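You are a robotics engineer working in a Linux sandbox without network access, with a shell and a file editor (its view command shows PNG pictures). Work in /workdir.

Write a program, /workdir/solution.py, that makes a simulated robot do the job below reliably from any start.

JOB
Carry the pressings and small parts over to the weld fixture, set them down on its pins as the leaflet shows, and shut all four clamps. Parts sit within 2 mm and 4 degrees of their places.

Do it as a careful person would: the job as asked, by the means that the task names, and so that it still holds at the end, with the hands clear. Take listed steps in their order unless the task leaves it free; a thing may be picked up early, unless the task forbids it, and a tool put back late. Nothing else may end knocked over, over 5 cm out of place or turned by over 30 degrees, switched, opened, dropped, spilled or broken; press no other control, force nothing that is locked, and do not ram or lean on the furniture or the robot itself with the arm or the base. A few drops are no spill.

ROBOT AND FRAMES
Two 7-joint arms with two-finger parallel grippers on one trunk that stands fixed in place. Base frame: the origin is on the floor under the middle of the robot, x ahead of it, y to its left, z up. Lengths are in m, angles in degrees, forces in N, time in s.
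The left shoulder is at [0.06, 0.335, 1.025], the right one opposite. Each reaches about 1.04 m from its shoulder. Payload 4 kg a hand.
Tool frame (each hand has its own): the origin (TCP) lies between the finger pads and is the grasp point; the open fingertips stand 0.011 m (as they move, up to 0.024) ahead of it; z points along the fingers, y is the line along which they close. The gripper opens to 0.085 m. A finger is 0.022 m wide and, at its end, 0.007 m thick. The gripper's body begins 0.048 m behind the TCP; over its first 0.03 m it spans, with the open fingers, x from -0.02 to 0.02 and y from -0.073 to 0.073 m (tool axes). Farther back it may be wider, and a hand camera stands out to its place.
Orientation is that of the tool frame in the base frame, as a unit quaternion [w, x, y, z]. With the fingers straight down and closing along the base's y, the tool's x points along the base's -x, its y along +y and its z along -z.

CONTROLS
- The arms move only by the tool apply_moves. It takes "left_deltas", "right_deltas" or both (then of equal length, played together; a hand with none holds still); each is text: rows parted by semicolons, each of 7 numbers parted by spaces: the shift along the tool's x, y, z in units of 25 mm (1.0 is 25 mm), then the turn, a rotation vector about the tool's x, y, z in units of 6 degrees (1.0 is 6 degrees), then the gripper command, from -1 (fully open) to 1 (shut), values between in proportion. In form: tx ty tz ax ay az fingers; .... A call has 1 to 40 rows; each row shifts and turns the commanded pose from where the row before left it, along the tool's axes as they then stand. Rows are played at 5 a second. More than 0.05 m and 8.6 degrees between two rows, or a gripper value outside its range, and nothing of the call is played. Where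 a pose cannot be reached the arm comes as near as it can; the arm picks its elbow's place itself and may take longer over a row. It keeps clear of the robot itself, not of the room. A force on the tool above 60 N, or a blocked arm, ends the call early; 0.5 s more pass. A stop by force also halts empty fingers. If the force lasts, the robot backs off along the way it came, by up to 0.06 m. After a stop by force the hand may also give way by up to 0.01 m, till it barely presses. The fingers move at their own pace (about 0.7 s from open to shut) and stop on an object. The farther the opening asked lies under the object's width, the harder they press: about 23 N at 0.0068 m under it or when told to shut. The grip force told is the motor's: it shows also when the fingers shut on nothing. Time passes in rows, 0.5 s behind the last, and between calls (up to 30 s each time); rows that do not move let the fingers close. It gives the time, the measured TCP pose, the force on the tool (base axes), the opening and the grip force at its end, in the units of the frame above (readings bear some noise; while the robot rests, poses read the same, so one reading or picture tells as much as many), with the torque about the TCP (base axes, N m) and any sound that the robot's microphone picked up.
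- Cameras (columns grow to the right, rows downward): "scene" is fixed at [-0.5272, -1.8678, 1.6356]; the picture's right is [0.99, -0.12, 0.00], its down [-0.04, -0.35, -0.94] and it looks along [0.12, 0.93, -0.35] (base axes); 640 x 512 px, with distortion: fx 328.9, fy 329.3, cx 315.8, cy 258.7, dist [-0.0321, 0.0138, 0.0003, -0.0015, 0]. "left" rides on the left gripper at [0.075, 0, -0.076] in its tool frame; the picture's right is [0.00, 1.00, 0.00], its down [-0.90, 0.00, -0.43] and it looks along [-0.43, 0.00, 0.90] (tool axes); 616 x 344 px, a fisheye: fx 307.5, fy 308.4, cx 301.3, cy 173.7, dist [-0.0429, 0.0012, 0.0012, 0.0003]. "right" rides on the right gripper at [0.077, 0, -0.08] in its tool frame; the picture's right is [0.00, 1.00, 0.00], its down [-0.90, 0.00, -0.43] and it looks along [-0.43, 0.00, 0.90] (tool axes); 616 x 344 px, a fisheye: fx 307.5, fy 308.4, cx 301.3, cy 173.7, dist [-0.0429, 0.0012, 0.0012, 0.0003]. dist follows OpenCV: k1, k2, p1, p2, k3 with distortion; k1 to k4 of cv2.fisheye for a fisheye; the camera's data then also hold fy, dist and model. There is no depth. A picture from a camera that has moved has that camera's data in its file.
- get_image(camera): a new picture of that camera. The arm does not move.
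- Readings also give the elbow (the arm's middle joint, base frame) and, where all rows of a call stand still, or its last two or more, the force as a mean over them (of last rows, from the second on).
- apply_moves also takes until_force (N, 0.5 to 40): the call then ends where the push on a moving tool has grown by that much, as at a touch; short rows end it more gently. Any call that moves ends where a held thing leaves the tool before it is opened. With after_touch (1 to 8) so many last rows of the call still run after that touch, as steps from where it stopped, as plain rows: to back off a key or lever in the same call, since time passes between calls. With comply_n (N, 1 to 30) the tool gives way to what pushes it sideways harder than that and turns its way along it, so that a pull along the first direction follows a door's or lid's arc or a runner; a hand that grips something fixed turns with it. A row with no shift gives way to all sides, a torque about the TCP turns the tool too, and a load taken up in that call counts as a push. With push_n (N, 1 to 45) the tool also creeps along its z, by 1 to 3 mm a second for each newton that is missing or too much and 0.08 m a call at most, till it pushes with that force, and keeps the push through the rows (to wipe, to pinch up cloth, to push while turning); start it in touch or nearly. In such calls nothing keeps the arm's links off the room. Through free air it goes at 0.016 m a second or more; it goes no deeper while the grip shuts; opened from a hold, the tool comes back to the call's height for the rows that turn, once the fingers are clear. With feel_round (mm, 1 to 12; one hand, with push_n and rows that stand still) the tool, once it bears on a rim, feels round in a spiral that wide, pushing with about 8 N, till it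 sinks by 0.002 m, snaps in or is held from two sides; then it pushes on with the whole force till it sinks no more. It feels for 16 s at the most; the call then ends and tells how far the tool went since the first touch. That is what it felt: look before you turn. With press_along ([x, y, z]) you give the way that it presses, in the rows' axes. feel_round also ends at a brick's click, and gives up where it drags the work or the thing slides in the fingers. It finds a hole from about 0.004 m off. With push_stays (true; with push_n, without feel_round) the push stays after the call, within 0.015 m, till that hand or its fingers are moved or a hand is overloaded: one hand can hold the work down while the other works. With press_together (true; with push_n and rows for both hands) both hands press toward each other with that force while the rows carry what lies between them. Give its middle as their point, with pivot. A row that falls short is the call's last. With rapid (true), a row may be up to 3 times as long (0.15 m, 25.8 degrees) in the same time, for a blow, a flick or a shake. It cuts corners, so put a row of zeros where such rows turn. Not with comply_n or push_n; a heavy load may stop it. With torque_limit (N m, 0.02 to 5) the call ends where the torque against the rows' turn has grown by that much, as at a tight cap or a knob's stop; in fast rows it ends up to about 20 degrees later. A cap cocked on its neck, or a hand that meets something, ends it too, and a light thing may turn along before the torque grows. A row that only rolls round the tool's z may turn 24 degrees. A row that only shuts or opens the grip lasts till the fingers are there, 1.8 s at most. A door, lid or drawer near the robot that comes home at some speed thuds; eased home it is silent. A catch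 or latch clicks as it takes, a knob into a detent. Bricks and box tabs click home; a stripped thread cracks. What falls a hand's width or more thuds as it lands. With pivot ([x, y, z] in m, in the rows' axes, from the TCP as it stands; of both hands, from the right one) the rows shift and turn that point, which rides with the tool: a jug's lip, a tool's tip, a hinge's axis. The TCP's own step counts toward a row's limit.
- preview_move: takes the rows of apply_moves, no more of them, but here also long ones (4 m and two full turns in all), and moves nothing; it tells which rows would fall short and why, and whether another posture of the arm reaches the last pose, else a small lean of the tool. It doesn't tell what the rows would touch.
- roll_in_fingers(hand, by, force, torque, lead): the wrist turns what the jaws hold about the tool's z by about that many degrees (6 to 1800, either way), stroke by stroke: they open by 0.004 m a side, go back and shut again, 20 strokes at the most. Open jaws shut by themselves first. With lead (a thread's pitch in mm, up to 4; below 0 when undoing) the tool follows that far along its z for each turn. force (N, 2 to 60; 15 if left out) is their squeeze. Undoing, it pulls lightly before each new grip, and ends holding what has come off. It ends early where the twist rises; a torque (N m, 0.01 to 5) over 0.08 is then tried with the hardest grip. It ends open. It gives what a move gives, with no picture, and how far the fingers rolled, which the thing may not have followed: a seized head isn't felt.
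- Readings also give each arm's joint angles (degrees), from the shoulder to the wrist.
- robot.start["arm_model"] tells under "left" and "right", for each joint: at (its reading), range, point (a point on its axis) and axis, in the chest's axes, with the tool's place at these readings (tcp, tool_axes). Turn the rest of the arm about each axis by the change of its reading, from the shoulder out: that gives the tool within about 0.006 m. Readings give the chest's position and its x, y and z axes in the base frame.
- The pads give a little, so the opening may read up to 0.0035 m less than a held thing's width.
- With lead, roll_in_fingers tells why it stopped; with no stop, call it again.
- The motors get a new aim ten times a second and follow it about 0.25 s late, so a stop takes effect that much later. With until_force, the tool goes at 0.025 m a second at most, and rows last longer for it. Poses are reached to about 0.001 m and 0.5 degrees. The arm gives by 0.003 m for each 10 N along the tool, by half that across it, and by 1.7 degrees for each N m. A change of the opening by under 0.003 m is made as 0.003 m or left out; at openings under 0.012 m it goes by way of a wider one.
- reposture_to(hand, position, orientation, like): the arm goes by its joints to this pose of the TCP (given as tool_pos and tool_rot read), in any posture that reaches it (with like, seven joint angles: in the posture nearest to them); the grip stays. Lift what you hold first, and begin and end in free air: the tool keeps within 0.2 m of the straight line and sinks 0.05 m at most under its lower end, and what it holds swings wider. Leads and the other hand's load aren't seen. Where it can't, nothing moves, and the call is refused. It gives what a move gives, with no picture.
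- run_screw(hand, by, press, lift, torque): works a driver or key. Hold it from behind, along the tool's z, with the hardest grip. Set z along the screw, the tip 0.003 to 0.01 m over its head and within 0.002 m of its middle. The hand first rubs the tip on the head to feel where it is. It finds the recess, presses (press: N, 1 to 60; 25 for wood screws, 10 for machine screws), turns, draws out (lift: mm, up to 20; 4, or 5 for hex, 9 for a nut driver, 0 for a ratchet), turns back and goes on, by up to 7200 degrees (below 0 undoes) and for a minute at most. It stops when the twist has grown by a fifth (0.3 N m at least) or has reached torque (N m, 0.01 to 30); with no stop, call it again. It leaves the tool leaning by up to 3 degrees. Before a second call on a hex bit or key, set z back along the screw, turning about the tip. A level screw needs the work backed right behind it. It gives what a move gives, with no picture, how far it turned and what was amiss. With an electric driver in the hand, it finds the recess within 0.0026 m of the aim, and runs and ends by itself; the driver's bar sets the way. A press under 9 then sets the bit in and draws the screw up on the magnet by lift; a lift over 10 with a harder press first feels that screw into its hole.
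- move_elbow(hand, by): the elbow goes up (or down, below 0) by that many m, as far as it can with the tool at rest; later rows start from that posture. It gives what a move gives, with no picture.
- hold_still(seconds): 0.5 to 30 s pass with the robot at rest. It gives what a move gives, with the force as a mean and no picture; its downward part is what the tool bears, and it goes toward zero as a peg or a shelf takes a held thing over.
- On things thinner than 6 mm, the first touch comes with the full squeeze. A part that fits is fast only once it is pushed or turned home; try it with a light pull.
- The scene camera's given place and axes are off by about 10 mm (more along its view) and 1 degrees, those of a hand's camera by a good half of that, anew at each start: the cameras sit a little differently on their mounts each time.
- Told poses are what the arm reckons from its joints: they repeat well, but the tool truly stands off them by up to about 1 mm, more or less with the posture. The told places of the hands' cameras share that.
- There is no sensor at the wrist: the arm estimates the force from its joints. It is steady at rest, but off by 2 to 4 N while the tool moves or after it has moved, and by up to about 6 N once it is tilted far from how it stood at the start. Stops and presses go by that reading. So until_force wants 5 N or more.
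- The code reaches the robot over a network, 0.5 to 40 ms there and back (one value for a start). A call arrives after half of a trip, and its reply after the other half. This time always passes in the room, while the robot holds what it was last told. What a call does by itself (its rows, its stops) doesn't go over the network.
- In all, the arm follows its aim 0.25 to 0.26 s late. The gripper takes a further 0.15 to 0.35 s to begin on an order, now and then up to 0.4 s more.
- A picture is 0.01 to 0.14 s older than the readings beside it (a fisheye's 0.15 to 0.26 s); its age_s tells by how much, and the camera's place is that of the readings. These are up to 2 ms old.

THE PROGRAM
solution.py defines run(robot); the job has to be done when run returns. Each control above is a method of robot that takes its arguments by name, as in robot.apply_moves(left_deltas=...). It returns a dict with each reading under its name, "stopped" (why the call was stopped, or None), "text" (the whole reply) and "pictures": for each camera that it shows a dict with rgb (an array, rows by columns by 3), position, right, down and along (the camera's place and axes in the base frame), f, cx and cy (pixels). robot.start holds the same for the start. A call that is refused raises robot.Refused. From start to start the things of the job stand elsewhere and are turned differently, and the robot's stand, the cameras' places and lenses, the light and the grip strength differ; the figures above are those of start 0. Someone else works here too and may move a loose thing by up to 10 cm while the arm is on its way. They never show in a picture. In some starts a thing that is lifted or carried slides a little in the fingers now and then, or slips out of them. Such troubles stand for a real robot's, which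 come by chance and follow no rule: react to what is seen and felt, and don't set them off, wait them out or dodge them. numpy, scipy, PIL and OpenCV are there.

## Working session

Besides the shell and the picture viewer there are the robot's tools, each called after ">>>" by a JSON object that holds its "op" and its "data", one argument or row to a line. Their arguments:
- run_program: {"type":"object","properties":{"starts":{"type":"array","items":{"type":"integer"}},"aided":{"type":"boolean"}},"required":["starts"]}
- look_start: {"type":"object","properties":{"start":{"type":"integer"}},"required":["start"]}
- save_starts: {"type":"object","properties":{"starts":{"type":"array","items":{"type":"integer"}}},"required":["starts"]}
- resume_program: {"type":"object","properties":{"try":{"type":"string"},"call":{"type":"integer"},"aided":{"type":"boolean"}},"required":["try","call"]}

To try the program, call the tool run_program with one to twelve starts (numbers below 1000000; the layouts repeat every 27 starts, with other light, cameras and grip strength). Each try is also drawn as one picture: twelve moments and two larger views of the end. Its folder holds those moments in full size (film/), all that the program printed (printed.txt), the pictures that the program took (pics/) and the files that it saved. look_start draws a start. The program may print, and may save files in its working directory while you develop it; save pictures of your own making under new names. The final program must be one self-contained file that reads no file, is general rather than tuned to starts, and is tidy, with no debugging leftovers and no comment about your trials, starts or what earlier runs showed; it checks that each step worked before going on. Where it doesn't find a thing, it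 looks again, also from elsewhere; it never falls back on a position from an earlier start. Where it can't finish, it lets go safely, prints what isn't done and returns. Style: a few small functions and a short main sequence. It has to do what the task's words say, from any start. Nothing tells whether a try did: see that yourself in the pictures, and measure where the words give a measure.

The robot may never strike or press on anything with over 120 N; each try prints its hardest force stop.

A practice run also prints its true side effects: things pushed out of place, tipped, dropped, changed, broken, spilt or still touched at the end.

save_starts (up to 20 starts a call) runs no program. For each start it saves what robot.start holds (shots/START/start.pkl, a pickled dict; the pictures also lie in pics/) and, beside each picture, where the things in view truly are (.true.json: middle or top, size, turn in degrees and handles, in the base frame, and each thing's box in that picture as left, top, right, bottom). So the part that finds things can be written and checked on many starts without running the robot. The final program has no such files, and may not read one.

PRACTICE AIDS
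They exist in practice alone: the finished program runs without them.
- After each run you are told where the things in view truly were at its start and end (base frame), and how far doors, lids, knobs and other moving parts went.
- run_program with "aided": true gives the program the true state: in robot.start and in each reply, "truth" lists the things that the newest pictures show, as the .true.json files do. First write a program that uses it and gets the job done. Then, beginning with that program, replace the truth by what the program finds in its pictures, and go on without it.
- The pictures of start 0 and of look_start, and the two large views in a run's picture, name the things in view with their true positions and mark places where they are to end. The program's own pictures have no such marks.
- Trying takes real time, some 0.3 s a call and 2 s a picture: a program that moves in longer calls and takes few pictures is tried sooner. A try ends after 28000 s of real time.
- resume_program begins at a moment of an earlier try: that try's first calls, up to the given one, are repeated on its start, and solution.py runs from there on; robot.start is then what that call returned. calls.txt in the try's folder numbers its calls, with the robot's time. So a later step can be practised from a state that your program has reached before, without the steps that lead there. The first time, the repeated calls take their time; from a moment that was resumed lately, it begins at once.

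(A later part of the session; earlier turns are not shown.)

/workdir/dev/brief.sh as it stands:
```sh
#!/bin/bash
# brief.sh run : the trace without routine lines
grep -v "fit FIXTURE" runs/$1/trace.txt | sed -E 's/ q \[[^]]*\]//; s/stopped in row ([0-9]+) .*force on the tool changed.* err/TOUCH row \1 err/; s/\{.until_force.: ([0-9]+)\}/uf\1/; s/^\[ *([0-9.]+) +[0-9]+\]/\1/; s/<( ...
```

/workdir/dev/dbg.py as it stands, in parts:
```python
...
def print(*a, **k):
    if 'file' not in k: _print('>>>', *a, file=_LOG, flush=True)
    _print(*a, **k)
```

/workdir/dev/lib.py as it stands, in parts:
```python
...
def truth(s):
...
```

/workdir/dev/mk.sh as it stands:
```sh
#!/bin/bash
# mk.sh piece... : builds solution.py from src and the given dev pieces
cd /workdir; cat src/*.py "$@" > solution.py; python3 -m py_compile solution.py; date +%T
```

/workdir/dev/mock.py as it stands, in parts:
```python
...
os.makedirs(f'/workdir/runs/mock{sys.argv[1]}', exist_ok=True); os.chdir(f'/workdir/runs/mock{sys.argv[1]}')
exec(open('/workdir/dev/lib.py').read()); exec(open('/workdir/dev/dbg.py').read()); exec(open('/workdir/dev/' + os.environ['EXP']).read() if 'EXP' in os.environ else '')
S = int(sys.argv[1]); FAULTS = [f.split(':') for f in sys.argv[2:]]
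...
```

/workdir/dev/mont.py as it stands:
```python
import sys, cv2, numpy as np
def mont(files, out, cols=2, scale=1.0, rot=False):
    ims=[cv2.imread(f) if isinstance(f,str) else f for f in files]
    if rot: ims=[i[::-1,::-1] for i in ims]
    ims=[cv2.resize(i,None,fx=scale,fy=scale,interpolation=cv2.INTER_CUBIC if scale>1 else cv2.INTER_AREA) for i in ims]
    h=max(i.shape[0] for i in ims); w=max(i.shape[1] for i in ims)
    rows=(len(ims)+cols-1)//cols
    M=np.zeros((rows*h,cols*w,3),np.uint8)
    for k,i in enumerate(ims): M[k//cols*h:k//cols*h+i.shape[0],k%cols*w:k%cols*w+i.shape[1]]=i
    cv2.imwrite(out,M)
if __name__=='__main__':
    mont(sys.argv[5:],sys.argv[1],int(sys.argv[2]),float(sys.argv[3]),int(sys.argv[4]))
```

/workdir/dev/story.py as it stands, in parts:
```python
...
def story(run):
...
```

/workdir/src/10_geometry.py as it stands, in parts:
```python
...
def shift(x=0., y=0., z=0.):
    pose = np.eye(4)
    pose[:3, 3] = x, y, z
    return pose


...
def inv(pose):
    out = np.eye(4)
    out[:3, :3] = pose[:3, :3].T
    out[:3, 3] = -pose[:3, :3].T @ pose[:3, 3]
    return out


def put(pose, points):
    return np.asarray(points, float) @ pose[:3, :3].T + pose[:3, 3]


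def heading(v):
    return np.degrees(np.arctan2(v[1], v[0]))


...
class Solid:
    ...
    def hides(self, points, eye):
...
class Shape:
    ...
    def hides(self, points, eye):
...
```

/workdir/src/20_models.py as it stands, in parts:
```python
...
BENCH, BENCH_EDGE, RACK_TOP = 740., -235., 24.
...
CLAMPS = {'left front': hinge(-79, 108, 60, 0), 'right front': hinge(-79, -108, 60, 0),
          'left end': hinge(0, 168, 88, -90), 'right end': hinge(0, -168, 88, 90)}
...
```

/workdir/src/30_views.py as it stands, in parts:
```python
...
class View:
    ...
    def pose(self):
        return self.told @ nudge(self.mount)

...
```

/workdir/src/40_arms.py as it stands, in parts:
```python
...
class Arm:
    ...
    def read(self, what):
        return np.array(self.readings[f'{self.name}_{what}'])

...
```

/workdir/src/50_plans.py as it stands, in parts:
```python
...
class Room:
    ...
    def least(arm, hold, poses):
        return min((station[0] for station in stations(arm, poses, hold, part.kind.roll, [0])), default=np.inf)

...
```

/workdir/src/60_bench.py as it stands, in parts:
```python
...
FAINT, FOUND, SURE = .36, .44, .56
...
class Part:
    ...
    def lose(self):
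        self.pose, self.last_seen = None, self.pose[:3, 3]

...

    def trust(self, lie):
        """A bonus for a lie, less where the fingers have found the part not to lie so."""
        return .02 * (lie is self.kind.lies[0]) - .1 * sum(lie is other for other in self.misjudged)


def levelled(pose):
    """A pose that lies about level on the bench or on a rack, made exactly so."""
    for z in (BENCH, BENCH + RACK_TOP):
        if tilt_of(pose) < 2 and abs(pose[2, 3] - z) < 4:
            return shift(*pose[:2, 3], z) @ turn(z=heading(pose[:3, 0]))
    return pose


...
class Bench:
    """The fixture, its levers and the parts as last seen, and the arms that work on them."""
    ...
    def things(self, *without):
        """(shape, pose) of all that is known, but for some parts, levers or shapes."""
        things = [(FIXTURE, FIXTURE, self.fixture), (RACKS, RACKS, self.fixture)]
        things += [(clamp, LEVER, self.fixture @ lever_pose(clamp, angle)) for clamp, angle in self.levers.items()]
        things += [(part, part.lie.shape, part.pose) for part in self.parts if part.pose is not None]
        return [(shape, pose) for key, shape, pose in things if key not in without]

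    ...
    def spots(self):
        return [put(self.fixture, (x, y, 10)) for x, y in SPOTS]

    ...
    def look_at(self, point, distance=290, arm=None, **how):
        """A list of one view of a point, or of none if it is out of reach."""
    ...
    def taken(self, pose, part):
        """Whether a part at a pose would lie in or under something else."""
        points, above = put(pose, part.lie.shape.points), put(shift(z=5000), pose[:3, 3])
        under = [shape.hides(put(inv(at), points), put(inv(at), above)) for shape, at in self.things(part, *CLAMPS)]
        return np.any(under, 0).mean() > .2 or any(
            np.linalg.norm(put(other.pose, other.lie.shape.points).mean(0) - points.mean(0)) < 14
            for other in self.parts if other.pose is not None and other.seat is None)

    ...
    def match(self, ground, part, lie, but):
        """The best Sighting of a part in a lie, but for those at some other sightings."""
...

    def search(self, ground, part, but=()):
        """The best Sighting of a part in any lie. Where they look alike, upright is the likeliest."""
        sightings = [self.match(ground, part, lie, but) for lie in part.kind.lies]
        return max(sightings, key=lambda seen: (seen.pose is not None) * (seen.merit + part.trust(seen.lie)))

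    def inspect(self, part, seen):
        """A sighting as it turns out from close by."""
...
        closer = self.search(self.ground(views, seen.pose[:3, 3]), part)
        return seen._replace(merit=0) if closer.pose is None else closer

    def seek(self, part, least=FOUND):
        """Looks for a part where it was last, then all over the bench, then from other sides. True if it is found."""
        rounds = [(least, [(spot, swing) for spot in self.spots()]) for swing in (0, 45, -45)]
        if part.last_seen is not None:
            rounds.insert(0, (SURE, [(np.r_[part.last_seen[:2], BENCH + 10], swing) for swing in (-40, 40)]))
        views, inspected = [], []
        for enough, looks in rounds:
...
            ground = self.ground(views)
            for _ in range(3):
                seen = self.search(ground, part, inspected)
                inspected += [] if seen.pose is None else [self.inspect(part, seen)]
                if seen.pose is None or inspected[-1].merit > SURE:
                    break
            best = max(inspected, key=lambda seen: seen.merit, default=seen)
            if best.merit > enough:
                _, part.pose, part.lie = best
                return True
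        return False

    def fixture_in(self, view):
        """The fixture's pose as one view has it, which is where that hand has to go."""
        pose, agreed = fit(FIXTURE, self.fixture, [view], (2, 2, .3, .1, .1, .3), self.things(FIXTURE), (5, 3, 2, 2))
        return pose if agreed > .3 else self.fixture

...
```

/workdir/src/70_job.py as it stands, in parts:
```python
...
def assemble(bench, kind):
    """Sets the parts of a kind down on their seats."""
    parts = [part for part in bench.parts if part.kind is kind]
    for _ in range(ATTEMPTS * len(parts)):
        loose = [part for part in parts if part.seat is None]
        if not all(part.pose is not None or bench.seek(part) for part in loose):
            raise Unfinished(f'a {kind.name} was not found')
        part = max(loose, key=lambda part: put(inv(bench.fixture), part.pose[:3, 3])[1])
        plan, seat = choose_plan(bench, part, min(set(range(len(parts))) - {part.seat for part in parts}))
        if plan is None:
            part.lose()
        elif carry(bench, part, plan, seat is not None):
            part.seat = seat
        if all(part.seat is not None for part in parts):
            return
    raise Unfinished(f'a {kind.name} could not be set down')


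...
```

```bash
cd /workdir && cat > /tmp/t_taken2.py <<'E'
exec(open('/workdir/dev/lib.py').read())
for s in range(27):
    F,TP=truth(s); b=Bench(FakeRobot); b.fixture=F; left=list(TP)
    for p in b.parts:
        i=[j for j,t in enumerate(left) if t[0]==p.kind.name]
        if i: p.pose=left.pop(i[0])[1]
    p=b.parts[1]
    pts=put(p.pose,p.lie.shape.points); above=put(shift(z=5000),p.pose[:3,3])
    u=[round(sh.hides(put(inv(at),pts),put(inv(at),above)).mean(),2) for sh,at in b.things(p,*CLAMPS)]
    if max(u)>0: print(s,np.array(u),put(inv(F),p.pose[:3,3]),heading((inv(F)@p.pose)[:3,0]),put(inv(F),b.parts[4].pose[:3,3]),put(inv(F),b.parts[0].pose[:3,3]))
E
python3 /tmp/t_taken2.py; python3 dev/story.py 016_start26 016_start23 016_start25 | cut -c1-330
```

```text
1 [0.   0.   0.   0.   0.   0.01 0.   0.   0.   0.  ] [  34. -482.    0.] -117.99999999999999 [   0. -385.   24.] [  0.  383.9  24. ]
9 [0.   0.   0.   0.   0.   0.15 0.   0.   0.   0.  ] [-147. -324.    0.] 6.000000000000001 [   0. -385.   24.] [  0.  383.9  24. ]
== 016_start26
137.7 CHANNEL -162,-298 y2 c3.7 l w31 t20>0,0| W31.0 W85.3 DROP high => #48 CHANNEL2 43,-360 y90 (2:.44 :.42 1:.50 2:.56) TRUE [-182. -307 14] y-89 t86
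355.6 CHANNEL2 43,-360 y90 cinf|CHANNEL2 43,-360 y90 cinf| FAIL:sweep:reach FAIL:detour:reach FAIL:sweep:reach => #59 CHANNEL2 -5,-360 y90 (2:.56 :.37 1:.43 2:.57) TRUE [-182. -307 14] y-89 t86
444.5 CHANNEL2 -5,-360 y90 cinf|CHANNEL2 -5,-360 y90 cinf| FAIL:sweep:reach FAIL:sweep:reach FAIL:detour:reach => #67 CHANNEL2 43,-360 y90 (2:.37 :.44 1:.48 2:.57) TRUE [-182. -307 14] y-89 t86
517.9 CHANNEL2 43,-360 y90 cinf|CHANNEL2 43,-360 y90 cinf| FAIL:sweep:reach => #75 CHANNEL2 44,-360 y90 (1:.49 2:.53 1:.50 2:.57) TRUE [-182. -307 14] y-89 t86
574.9 CHANNEL2 44,-360 y90 cinf|CHANNEL2 44,-360 y90 cinf| FAIL:sweep:reach => #83 CHANNEL2 43,-360 y90 (2:.52 :.45 1:.47 2:.59) TRUE [-182. -307 14] y-89 t86
632.3 CHANNEL2 43,-360 y90 cinf|CHANNEL2 43,-360 y90 cinf| FAIL:sweep:reach => #108 CHANNEL2 -10,-412 y90 (1:.48 :.51 1:.36 2:.57) TRUE [-182. -307 14] y-89 t86
816.5 CHANNEL2 -10,-412 y90 cinf|CHANNEL2 -10,-412 y90 cinf| FAIL:sweep:reach => #113 CHANNEL2 -10,-412 y90 (:.48 1:.39 2:.57) TRUE [-182. -307 14] y-89 t86
856.0 CHANNEL2 -10,-412 y90 cinf|CHANNEL2 -10,-412 y90 cinf| FAIL:sweep:reach => #118 CHANNEL2 -10,-412 y90 (:.51 1:.37 2:.57) TRUE [-182. -307 14] y-89 t86
896.7 CHANNEL2 -10,-412 y90 cinf|CHANNEL2 -10,-412 y90 cinf| FAIL:sweep:reach => #123 CHANNEL2 -8,-412 y90 (:.50 1:.40 2:.58) TRUE [-182. -307 14] y-89 t86
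937.8 CHANNEL2 -8,-412 y90 cinf|CHANNEL2 -8,-412 y90 cinf| FAIL:sweep:reach => #128 CHANNEL2 -10,-412 y90 (:.48 1:.37 2:.57) TRUE [-182. -307 14] y-89 t86
983.0 CHANNEL2 -10,-412 y90 cinf|CHANNEL2 -10,-412 y90 cinf| FAIL:sweep:reach => #133 CHANNEL2 -10,-412 y90 (:.50 2:.58) TRUE [-182. -307 14] y-89 t86
1025.4 CHANNEL2 -10,-412 y90 cinf|CHANNEL2 -10,-412 y90 cinf| >>> GAVE UP a channel could not be set down
1025.4 TUBE 40,230 y0 c11.3 l w17.3 t57>-0,70| W0.0 => #140 TUBE 103,288 y2 (:.79) TRUE [104 288 12] y-78 t0;[-140 61 12] y135 t0
1084.8 TUBE 103,288 y2 c2.3 l w17.3 t20>-0,70| W17.6 W85.3 DROP low => #147 TUBE 114,274 y1 (:.80) TRUE [115 273 12] y108 t180;[-140 61 12] y135 t0
1158.5 TUBE -141,63 y0 c2.1 r w17.3 t20>0,-70| W18.0 W85.3 DROP low => #159 TUBE1 -142,78 y152 (1:.63) TRUE [-140 77 8] y-28 t90
1240.8 TUBE1 -142,78 y152 c3.5 l w17.3 t45>-154,-236| W18.0 FAIL:set_down:touch => #166 TUBE1 -134,-219 y122 (1:.71) TRUE [-133 -218. 8] y121 t90
1311.8 TUBE1 -134,-219 y122 c2.9 r w17.3 t45>-166,-444| W18.0 FAIL:set_down:reach => #172 TUBE -161,-449 y-0 (:.82) TRUE [-160 -449 12] y116 t180
1432.0 BRACKET -183,-90 y48 c6.7 l w48 t10>-0,70| W49.3 W85.3 DROP high => #226 NOT FOUND (3:.36) TRUE [-179 -86 23] y18 t96;[-77 -270 10] y107 t0 >>> GAVE UP a seat bracket was not found
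1801.4 NUT 59,510 y6 c1.7 l w19 t20>-0,70| W19.1 W85.3 DROP high => #260 NOT FOUND () TRUE [73 -246. 6] y-151 t0 >>> GAVE UP a weld nut was not found
== 016_start23
141.0 CHANNEL -175,-422 y171 c8.0 r w31 t20>0,0| W30.8 W85.2 DROP high => #28 CHANNEL -180,-430 y178 (:.71 1:.43 2:.52) TRUE [-179 -429 7] y88 t0
261.3 TUBE -51,234 y0 c1.4 r w17.3 t20>0,70| W18.0 W85.2 DROP low => #41 TUBE1 62,237 y104 (1:.77) TRUE [62 236 8] y-77 t90
313.6 TUBE1 62,237 y104 cinf|TUBE1 62,237 y104 c6.1 l w26 t44>-160,-230| W26.0 => #47 TUBE1 -162,-229 y134 (1:.68) TRUE [-206 -110 12] y-1 t0;[-161 -229 8] y-45 t90
389.6 TUBE -207,-111 y-0 c1.3 r w17.3 t20>0,70| W18.0 W85.2 DROP low => #81 NOT FOUND () TRUE [-161 -229 8] y-45 t90 >>> GAVE UP a crush tube was not found
658.0 BRACKET 32,299 y-122 c11.6 l w40 t20>0,70| W40.0 FAIL:pick_up:left => #93 BRACKET 28,304 y84 (:.75) TRUE [28 303 10] y174 t0;[119 -279. 10] y-118 t0
712.1 BRACKET 28,304 y84 c12.7 r w48 t50>0,70| W49.6 W85.2 DROP high => #100 BRACKET 5,302 y98 (:.72) TRUE [4 300 10] y-172 t0;[119 -279. 10] y-118 t0
857.6 BRACKET 119,-279 y152 c8.8 r w40 t20>0,-70| W40.0 W85.2 DROP low => #112 BRACKET 200,-296 y168 (:.69) TRUE [200 -295 10] y78 t0
942.2 NUT -105,262 y41 c1.0 r w19 t20>0,70| W19.2 W85.2 DROP high => #125 NUT 144,272 y-6 (:.73 1:.65 2:.41) TRUE [144 271. 6] y82 t0;[-131 -135 6] y125 t0
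1030.4 NUT -132,-136 y34 c6.1 r w19 t28>0,-70| W19.2 W85.2 DROP high => #137 NUT -119,-146 y43 (:.68 1:.54 2:.38) TRUE [-118 -146 6] y134 t0
== 016_start25
86.0 FLOOR -0,383 y90 c8.1 l w2 t44>0,0| W1.5 FAIL:lower:touch FAIL:sweep:left => #26 FLOOR 2,-0 y0 (:.62) TRUE 
229.7 CHANNEL -187,-297 y170 c5.7 r w31 t20>0,-0| W30.8 W84.7 DROP low => #38 CHANNEL -185,-305 y169 (:.66 1:.43 2:.49) TRUE [-183 -305. 7] y-101 t0
334.4 TUBE 131,493 y-1 c1.7 l w17.3 t20>0,70| W17.9 W85.1 DROP low FAIL:sweep:reach FAIL:detour:reach => #57 TUBE1 221,508 y92 (1:.73) TRUE [221 508. 12] y92 t90;[-145 62. 12] y-1 t0
433.8 TUBE1 221,508 y92 c3.0 l w17.3 t45>-166,284| W17.9 => #63 TUBE -159,292 y-1 (:.87 1:.38) TRUE [-157 292. 12] y136 t0;[-145 62. 12] y-1 t0
516.6 TUBE -146,62 y-1 c2.3 r w17.3 t20>-0,-70| W17.5 W85.1 DROP low => #105 NOT FOUND (1:.39) TRUE [-353 -128 -727] y20 t0 >>> GAVE UP a crush tube was not found
808.3 BRACKET -86,251 y155 c5.0 r w48 t28>0,70| W49.8 FAIL:pick_up:left => #117 BRACKET -84,252 y154 (:.79 1:.42) TRUE [-82 252. 10] y-115 t0;[-55 -261. 10] y-103 t0
864.8 BRACKET -84,252 y154 c8.8 l w40 t20>0,70| W39.9 W84.7 DROP high => #123 BRACKET1 -150,270 y65 (:.40 1:.65) TRUE [-149 270. 10] y155 t180;[-55 -261. 10] y-103 t0
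925.5 BRACKET1 -150,270 y65 c1.1 l w50 t45>-168,282| W51.7 => #144 BRACKET2 -161,291 y-47 (2:.53) TRUE [-159 291. 19] y-135 t90;[-55 -261. 10] y-103 t0
1081.9 BRACKET2 -161,291 y-47 c0.4 r w48 t45>-174,-276| W50.2 => #150 BRACKET -156,-290 y45 (:.75) TRUE [-155 -290. 10] y-46 t0;[-55 -261. 10] y-103 t0
1158.5 BRACKET -57,-261 y166 c6.9 r w48 t28>0,70| W49.8 FAIL:pick_up:left W85.1 DROP low FAIL:sweep:reach => #195 NOT FOUND (1:.42) TRUE [-155 -290. 10] y-46 t0;[-30 -204. 21] y50 t157 >>> GAVE UP a seat bracket was not found
1522.8 NUT -142,169 y11 c1.5 l w19 t20>0,70| W19.4 W85.1 DROP low => #202 NUT1 -132,152 y-2 (:.49 1:.70) TRUE [-130 151. 5] y158 t180
1604.7 NUT1 -132,152 y-2 c4.8 l w25.5 t37>-165,445| W25.5 FAIL:sweep:left => #237 NOT FOUND () TRUE [-192 -73. 6] y17 t0 >>> GAVE UP a weld nut was not found
```

```bash
cd /workdir && python3 - <<'E'
p='src/60_bench.py'; s=open(p).read()
s=s.replace("np.any(under, 0).mean() > .2 or","np.any(under, 0).mean() > .3 or")
old=s[s.index("    def search(self, ground, part, but=()):"):s.index("    def fixture_in(self, view):")]
new='''    def search(self, ground, part, but=()):
        """The best Sighting of a part in any lie."""
        return max((self.match(ground, part, lie, but) for lie in part.kind.lies), key=part.belief)

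    def inspect(self, part, seen):
        """A sighting as it turns out from close by."""
        views = [view for swing in (-45, 0, 45) for view in self.look_at(seen.pose[:3, 3], swing=swing, best_tilt=45)]
        closer = self.search(self.ground(views, seen.pose[:3, 3]), part)
        return seen._replace(merit=0) if closer.pose is None else closer

    def seek(self, part, least=FAINT):
        """Looks for a part where it was last, then all over the bench, then from other sides. True if it is found."""
        rounds = [(max(least, enough), [(spot, swing) for spot in self.spots()]) for enough, swing in ((FOUND, 0), (FOUND, 45), (0, -45))]
        if part.last_seen is not None:
            rounds.insert(0, (SURE, [(np.r_[part.last_seen[:2], BENCH + 10], swing) for swing in (-40, 40)]))
        views, inspected = [], []
        for enough, looks in rounds:
            views += [view for spot, swing in looks for view in self.look_at(spot, swing=swing, best_tilt=25 + abs(swing) // 4)]
            ground = self.ground(views)
            for _ in range(3):
                seen = self.search(ground, part, inspected)
                inspected += [] if seen.pose is None else [self.inspect(part, seen)]
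                if seen.pose is None or inspected[-1].merit > SURE:
                    break
            good = [seen for seen in inspected if seen.merit > enough]
            if good:
                _, part.pose, part.lie = max(good, key=part.belief)
                return True
        return False

'''
s=s.replace(old,new)
old=s[s.index("    def trust(self, lie):"):s.index("def levelled(pose):")]
new='''    def belief(self, seen):
        """A sighting's rank. Where lies look alike, upright is the likeliest, and one that has led to nothing the least."""
        if seen.pose is None:
            return -np.inf
        return seen.merit + .02 * (seen.lie is self.kind.lies[0]) - .1 * sum(seen.lie is lie for lie in self.misjudged)


'''
s=s.replace(old,new)
open(p,'w').write(s)
p='src/70_job.py'; s=open(p).read()
s=s.replace("""        if plan is None:
            part.lose()
""","""        if plan is None:
            part.misjudged.append(part.lie)
            part.lose()
""")
open(p,'w').write(s)
E
grep -n "trust" src/* dev/*.py; (timeout 560 python3 dev/mock.py 16 drop:channel:0,0,0,0,86,0:lift > /tmp/m16.txt 2>&1 &) ; timeout 560 python3 dev/mock.py 22 drop:tube:10,10,0,80,0,0:lift 2>&1 | tail -5; sleep 5; tail -5 /tmp/m16.txt
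```

```text
MOCK 22 clock 400 bad [] levers [0. 0. 0. 0.] unused faults []
```

```bash
cd /workdir && sleep 20; cat /tmp/m16.txt; python3 dev/story.py mock16 mock22 | cut -c1-250; grep -c "move sweep" runs/mock22/trace.txt; grep "move sweep" runs/mock22/trace.txt | awk '{print $5}' | sort -n | tail -3; dev/mk.sh dev/dbg.py
```

```text
MOCK 16 clock 364 bad [] levers [0. 0. 0. 0.] unused faults []
55
39
39
54
08:06:47Traceback (most recent call last):
  File "/workdir/dev/story.py", line 25, in <module>
    if r!='ALL': story(r)
                 ~~~~~^^^
  File "/workdir/dev/story.py", line 18, in story
    m=re.search(r'True (\S+) \[(\S+) (\S+) .*yaw (\S+)',l); cur+=' => #%s '%n+('%s %.0f,%.0f y%.0f'%(m[1],float(m[2]),float(m[3]),float(m[4])) if m else 'NOT FOUND')+' (%s) TRUE %s'%(' '.join(ms[-4:]),true); true=''
                                                                            ^
UnboundLocalError: cannot access local variable 'n' where it is not associated with a value
```

```bash
cd /workdir && python3 - <<'E'
p='dev/story.py'; s=open(p).read()
s=s.replace("""            n=re.search(r'#(\\d+)',l)[1]
""","""        if 'look #' in l: n=re.search(r'#(\\d+)',l)[1]
""")
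open(p,'w').write(s)
E
python3 dev/story.py mock16 mock22 | cut -c1-250
```

```text
== mock16
64.9 CHANNEL -171,-362 y174 c11.6 r w31 t10>0,0| W31.2 => #25 CHANNEL1 -169,-362 y-6 (1:.70) TRUE 
103.3 CHANNEL1 -169,-362 y-6 c2.6 r w16 t20>-116,516| W16.0 => #32 CHANNEL -109,509 y135 (:.78 1:.37 2:.41) TRUE 
275.6 NUT -137,-104 y45 c11.2 r w19 t64>0,-70| W21.4 >>> MOCK 16 clock 364 bad [] levers [0. 0. 0. 0.] unused fau
== mock22
91.8 TUBE -37,287 y-1 c1.5 r w17.3 t20>0,70| W17.2 => #30 TUBE1 -27,297 y150 (1:.91) TRUE 
115.4 TUBE1 -27,297 y150 cinf|TUBE1 -27,297 y150 c8.5 r w17.3 t0>-160,-450| W17.2 => #37 TUBE1 -160,-450 y45 (1:.89) TRUE 
178.1 TUBE1 -160,-450 y45 c2.5 r w17.3 t45>6,-526| W17.1 => #49 TUBE 0,-520 y45 (:.93) TRUE 
320.7 NUT 101,-254 y-5 c1.1 r w19 t20>-0,-70| W21.4 >>> MOCK 22 clock 400 bad [] levers [0. 0. 0. 0.] unused fau
```

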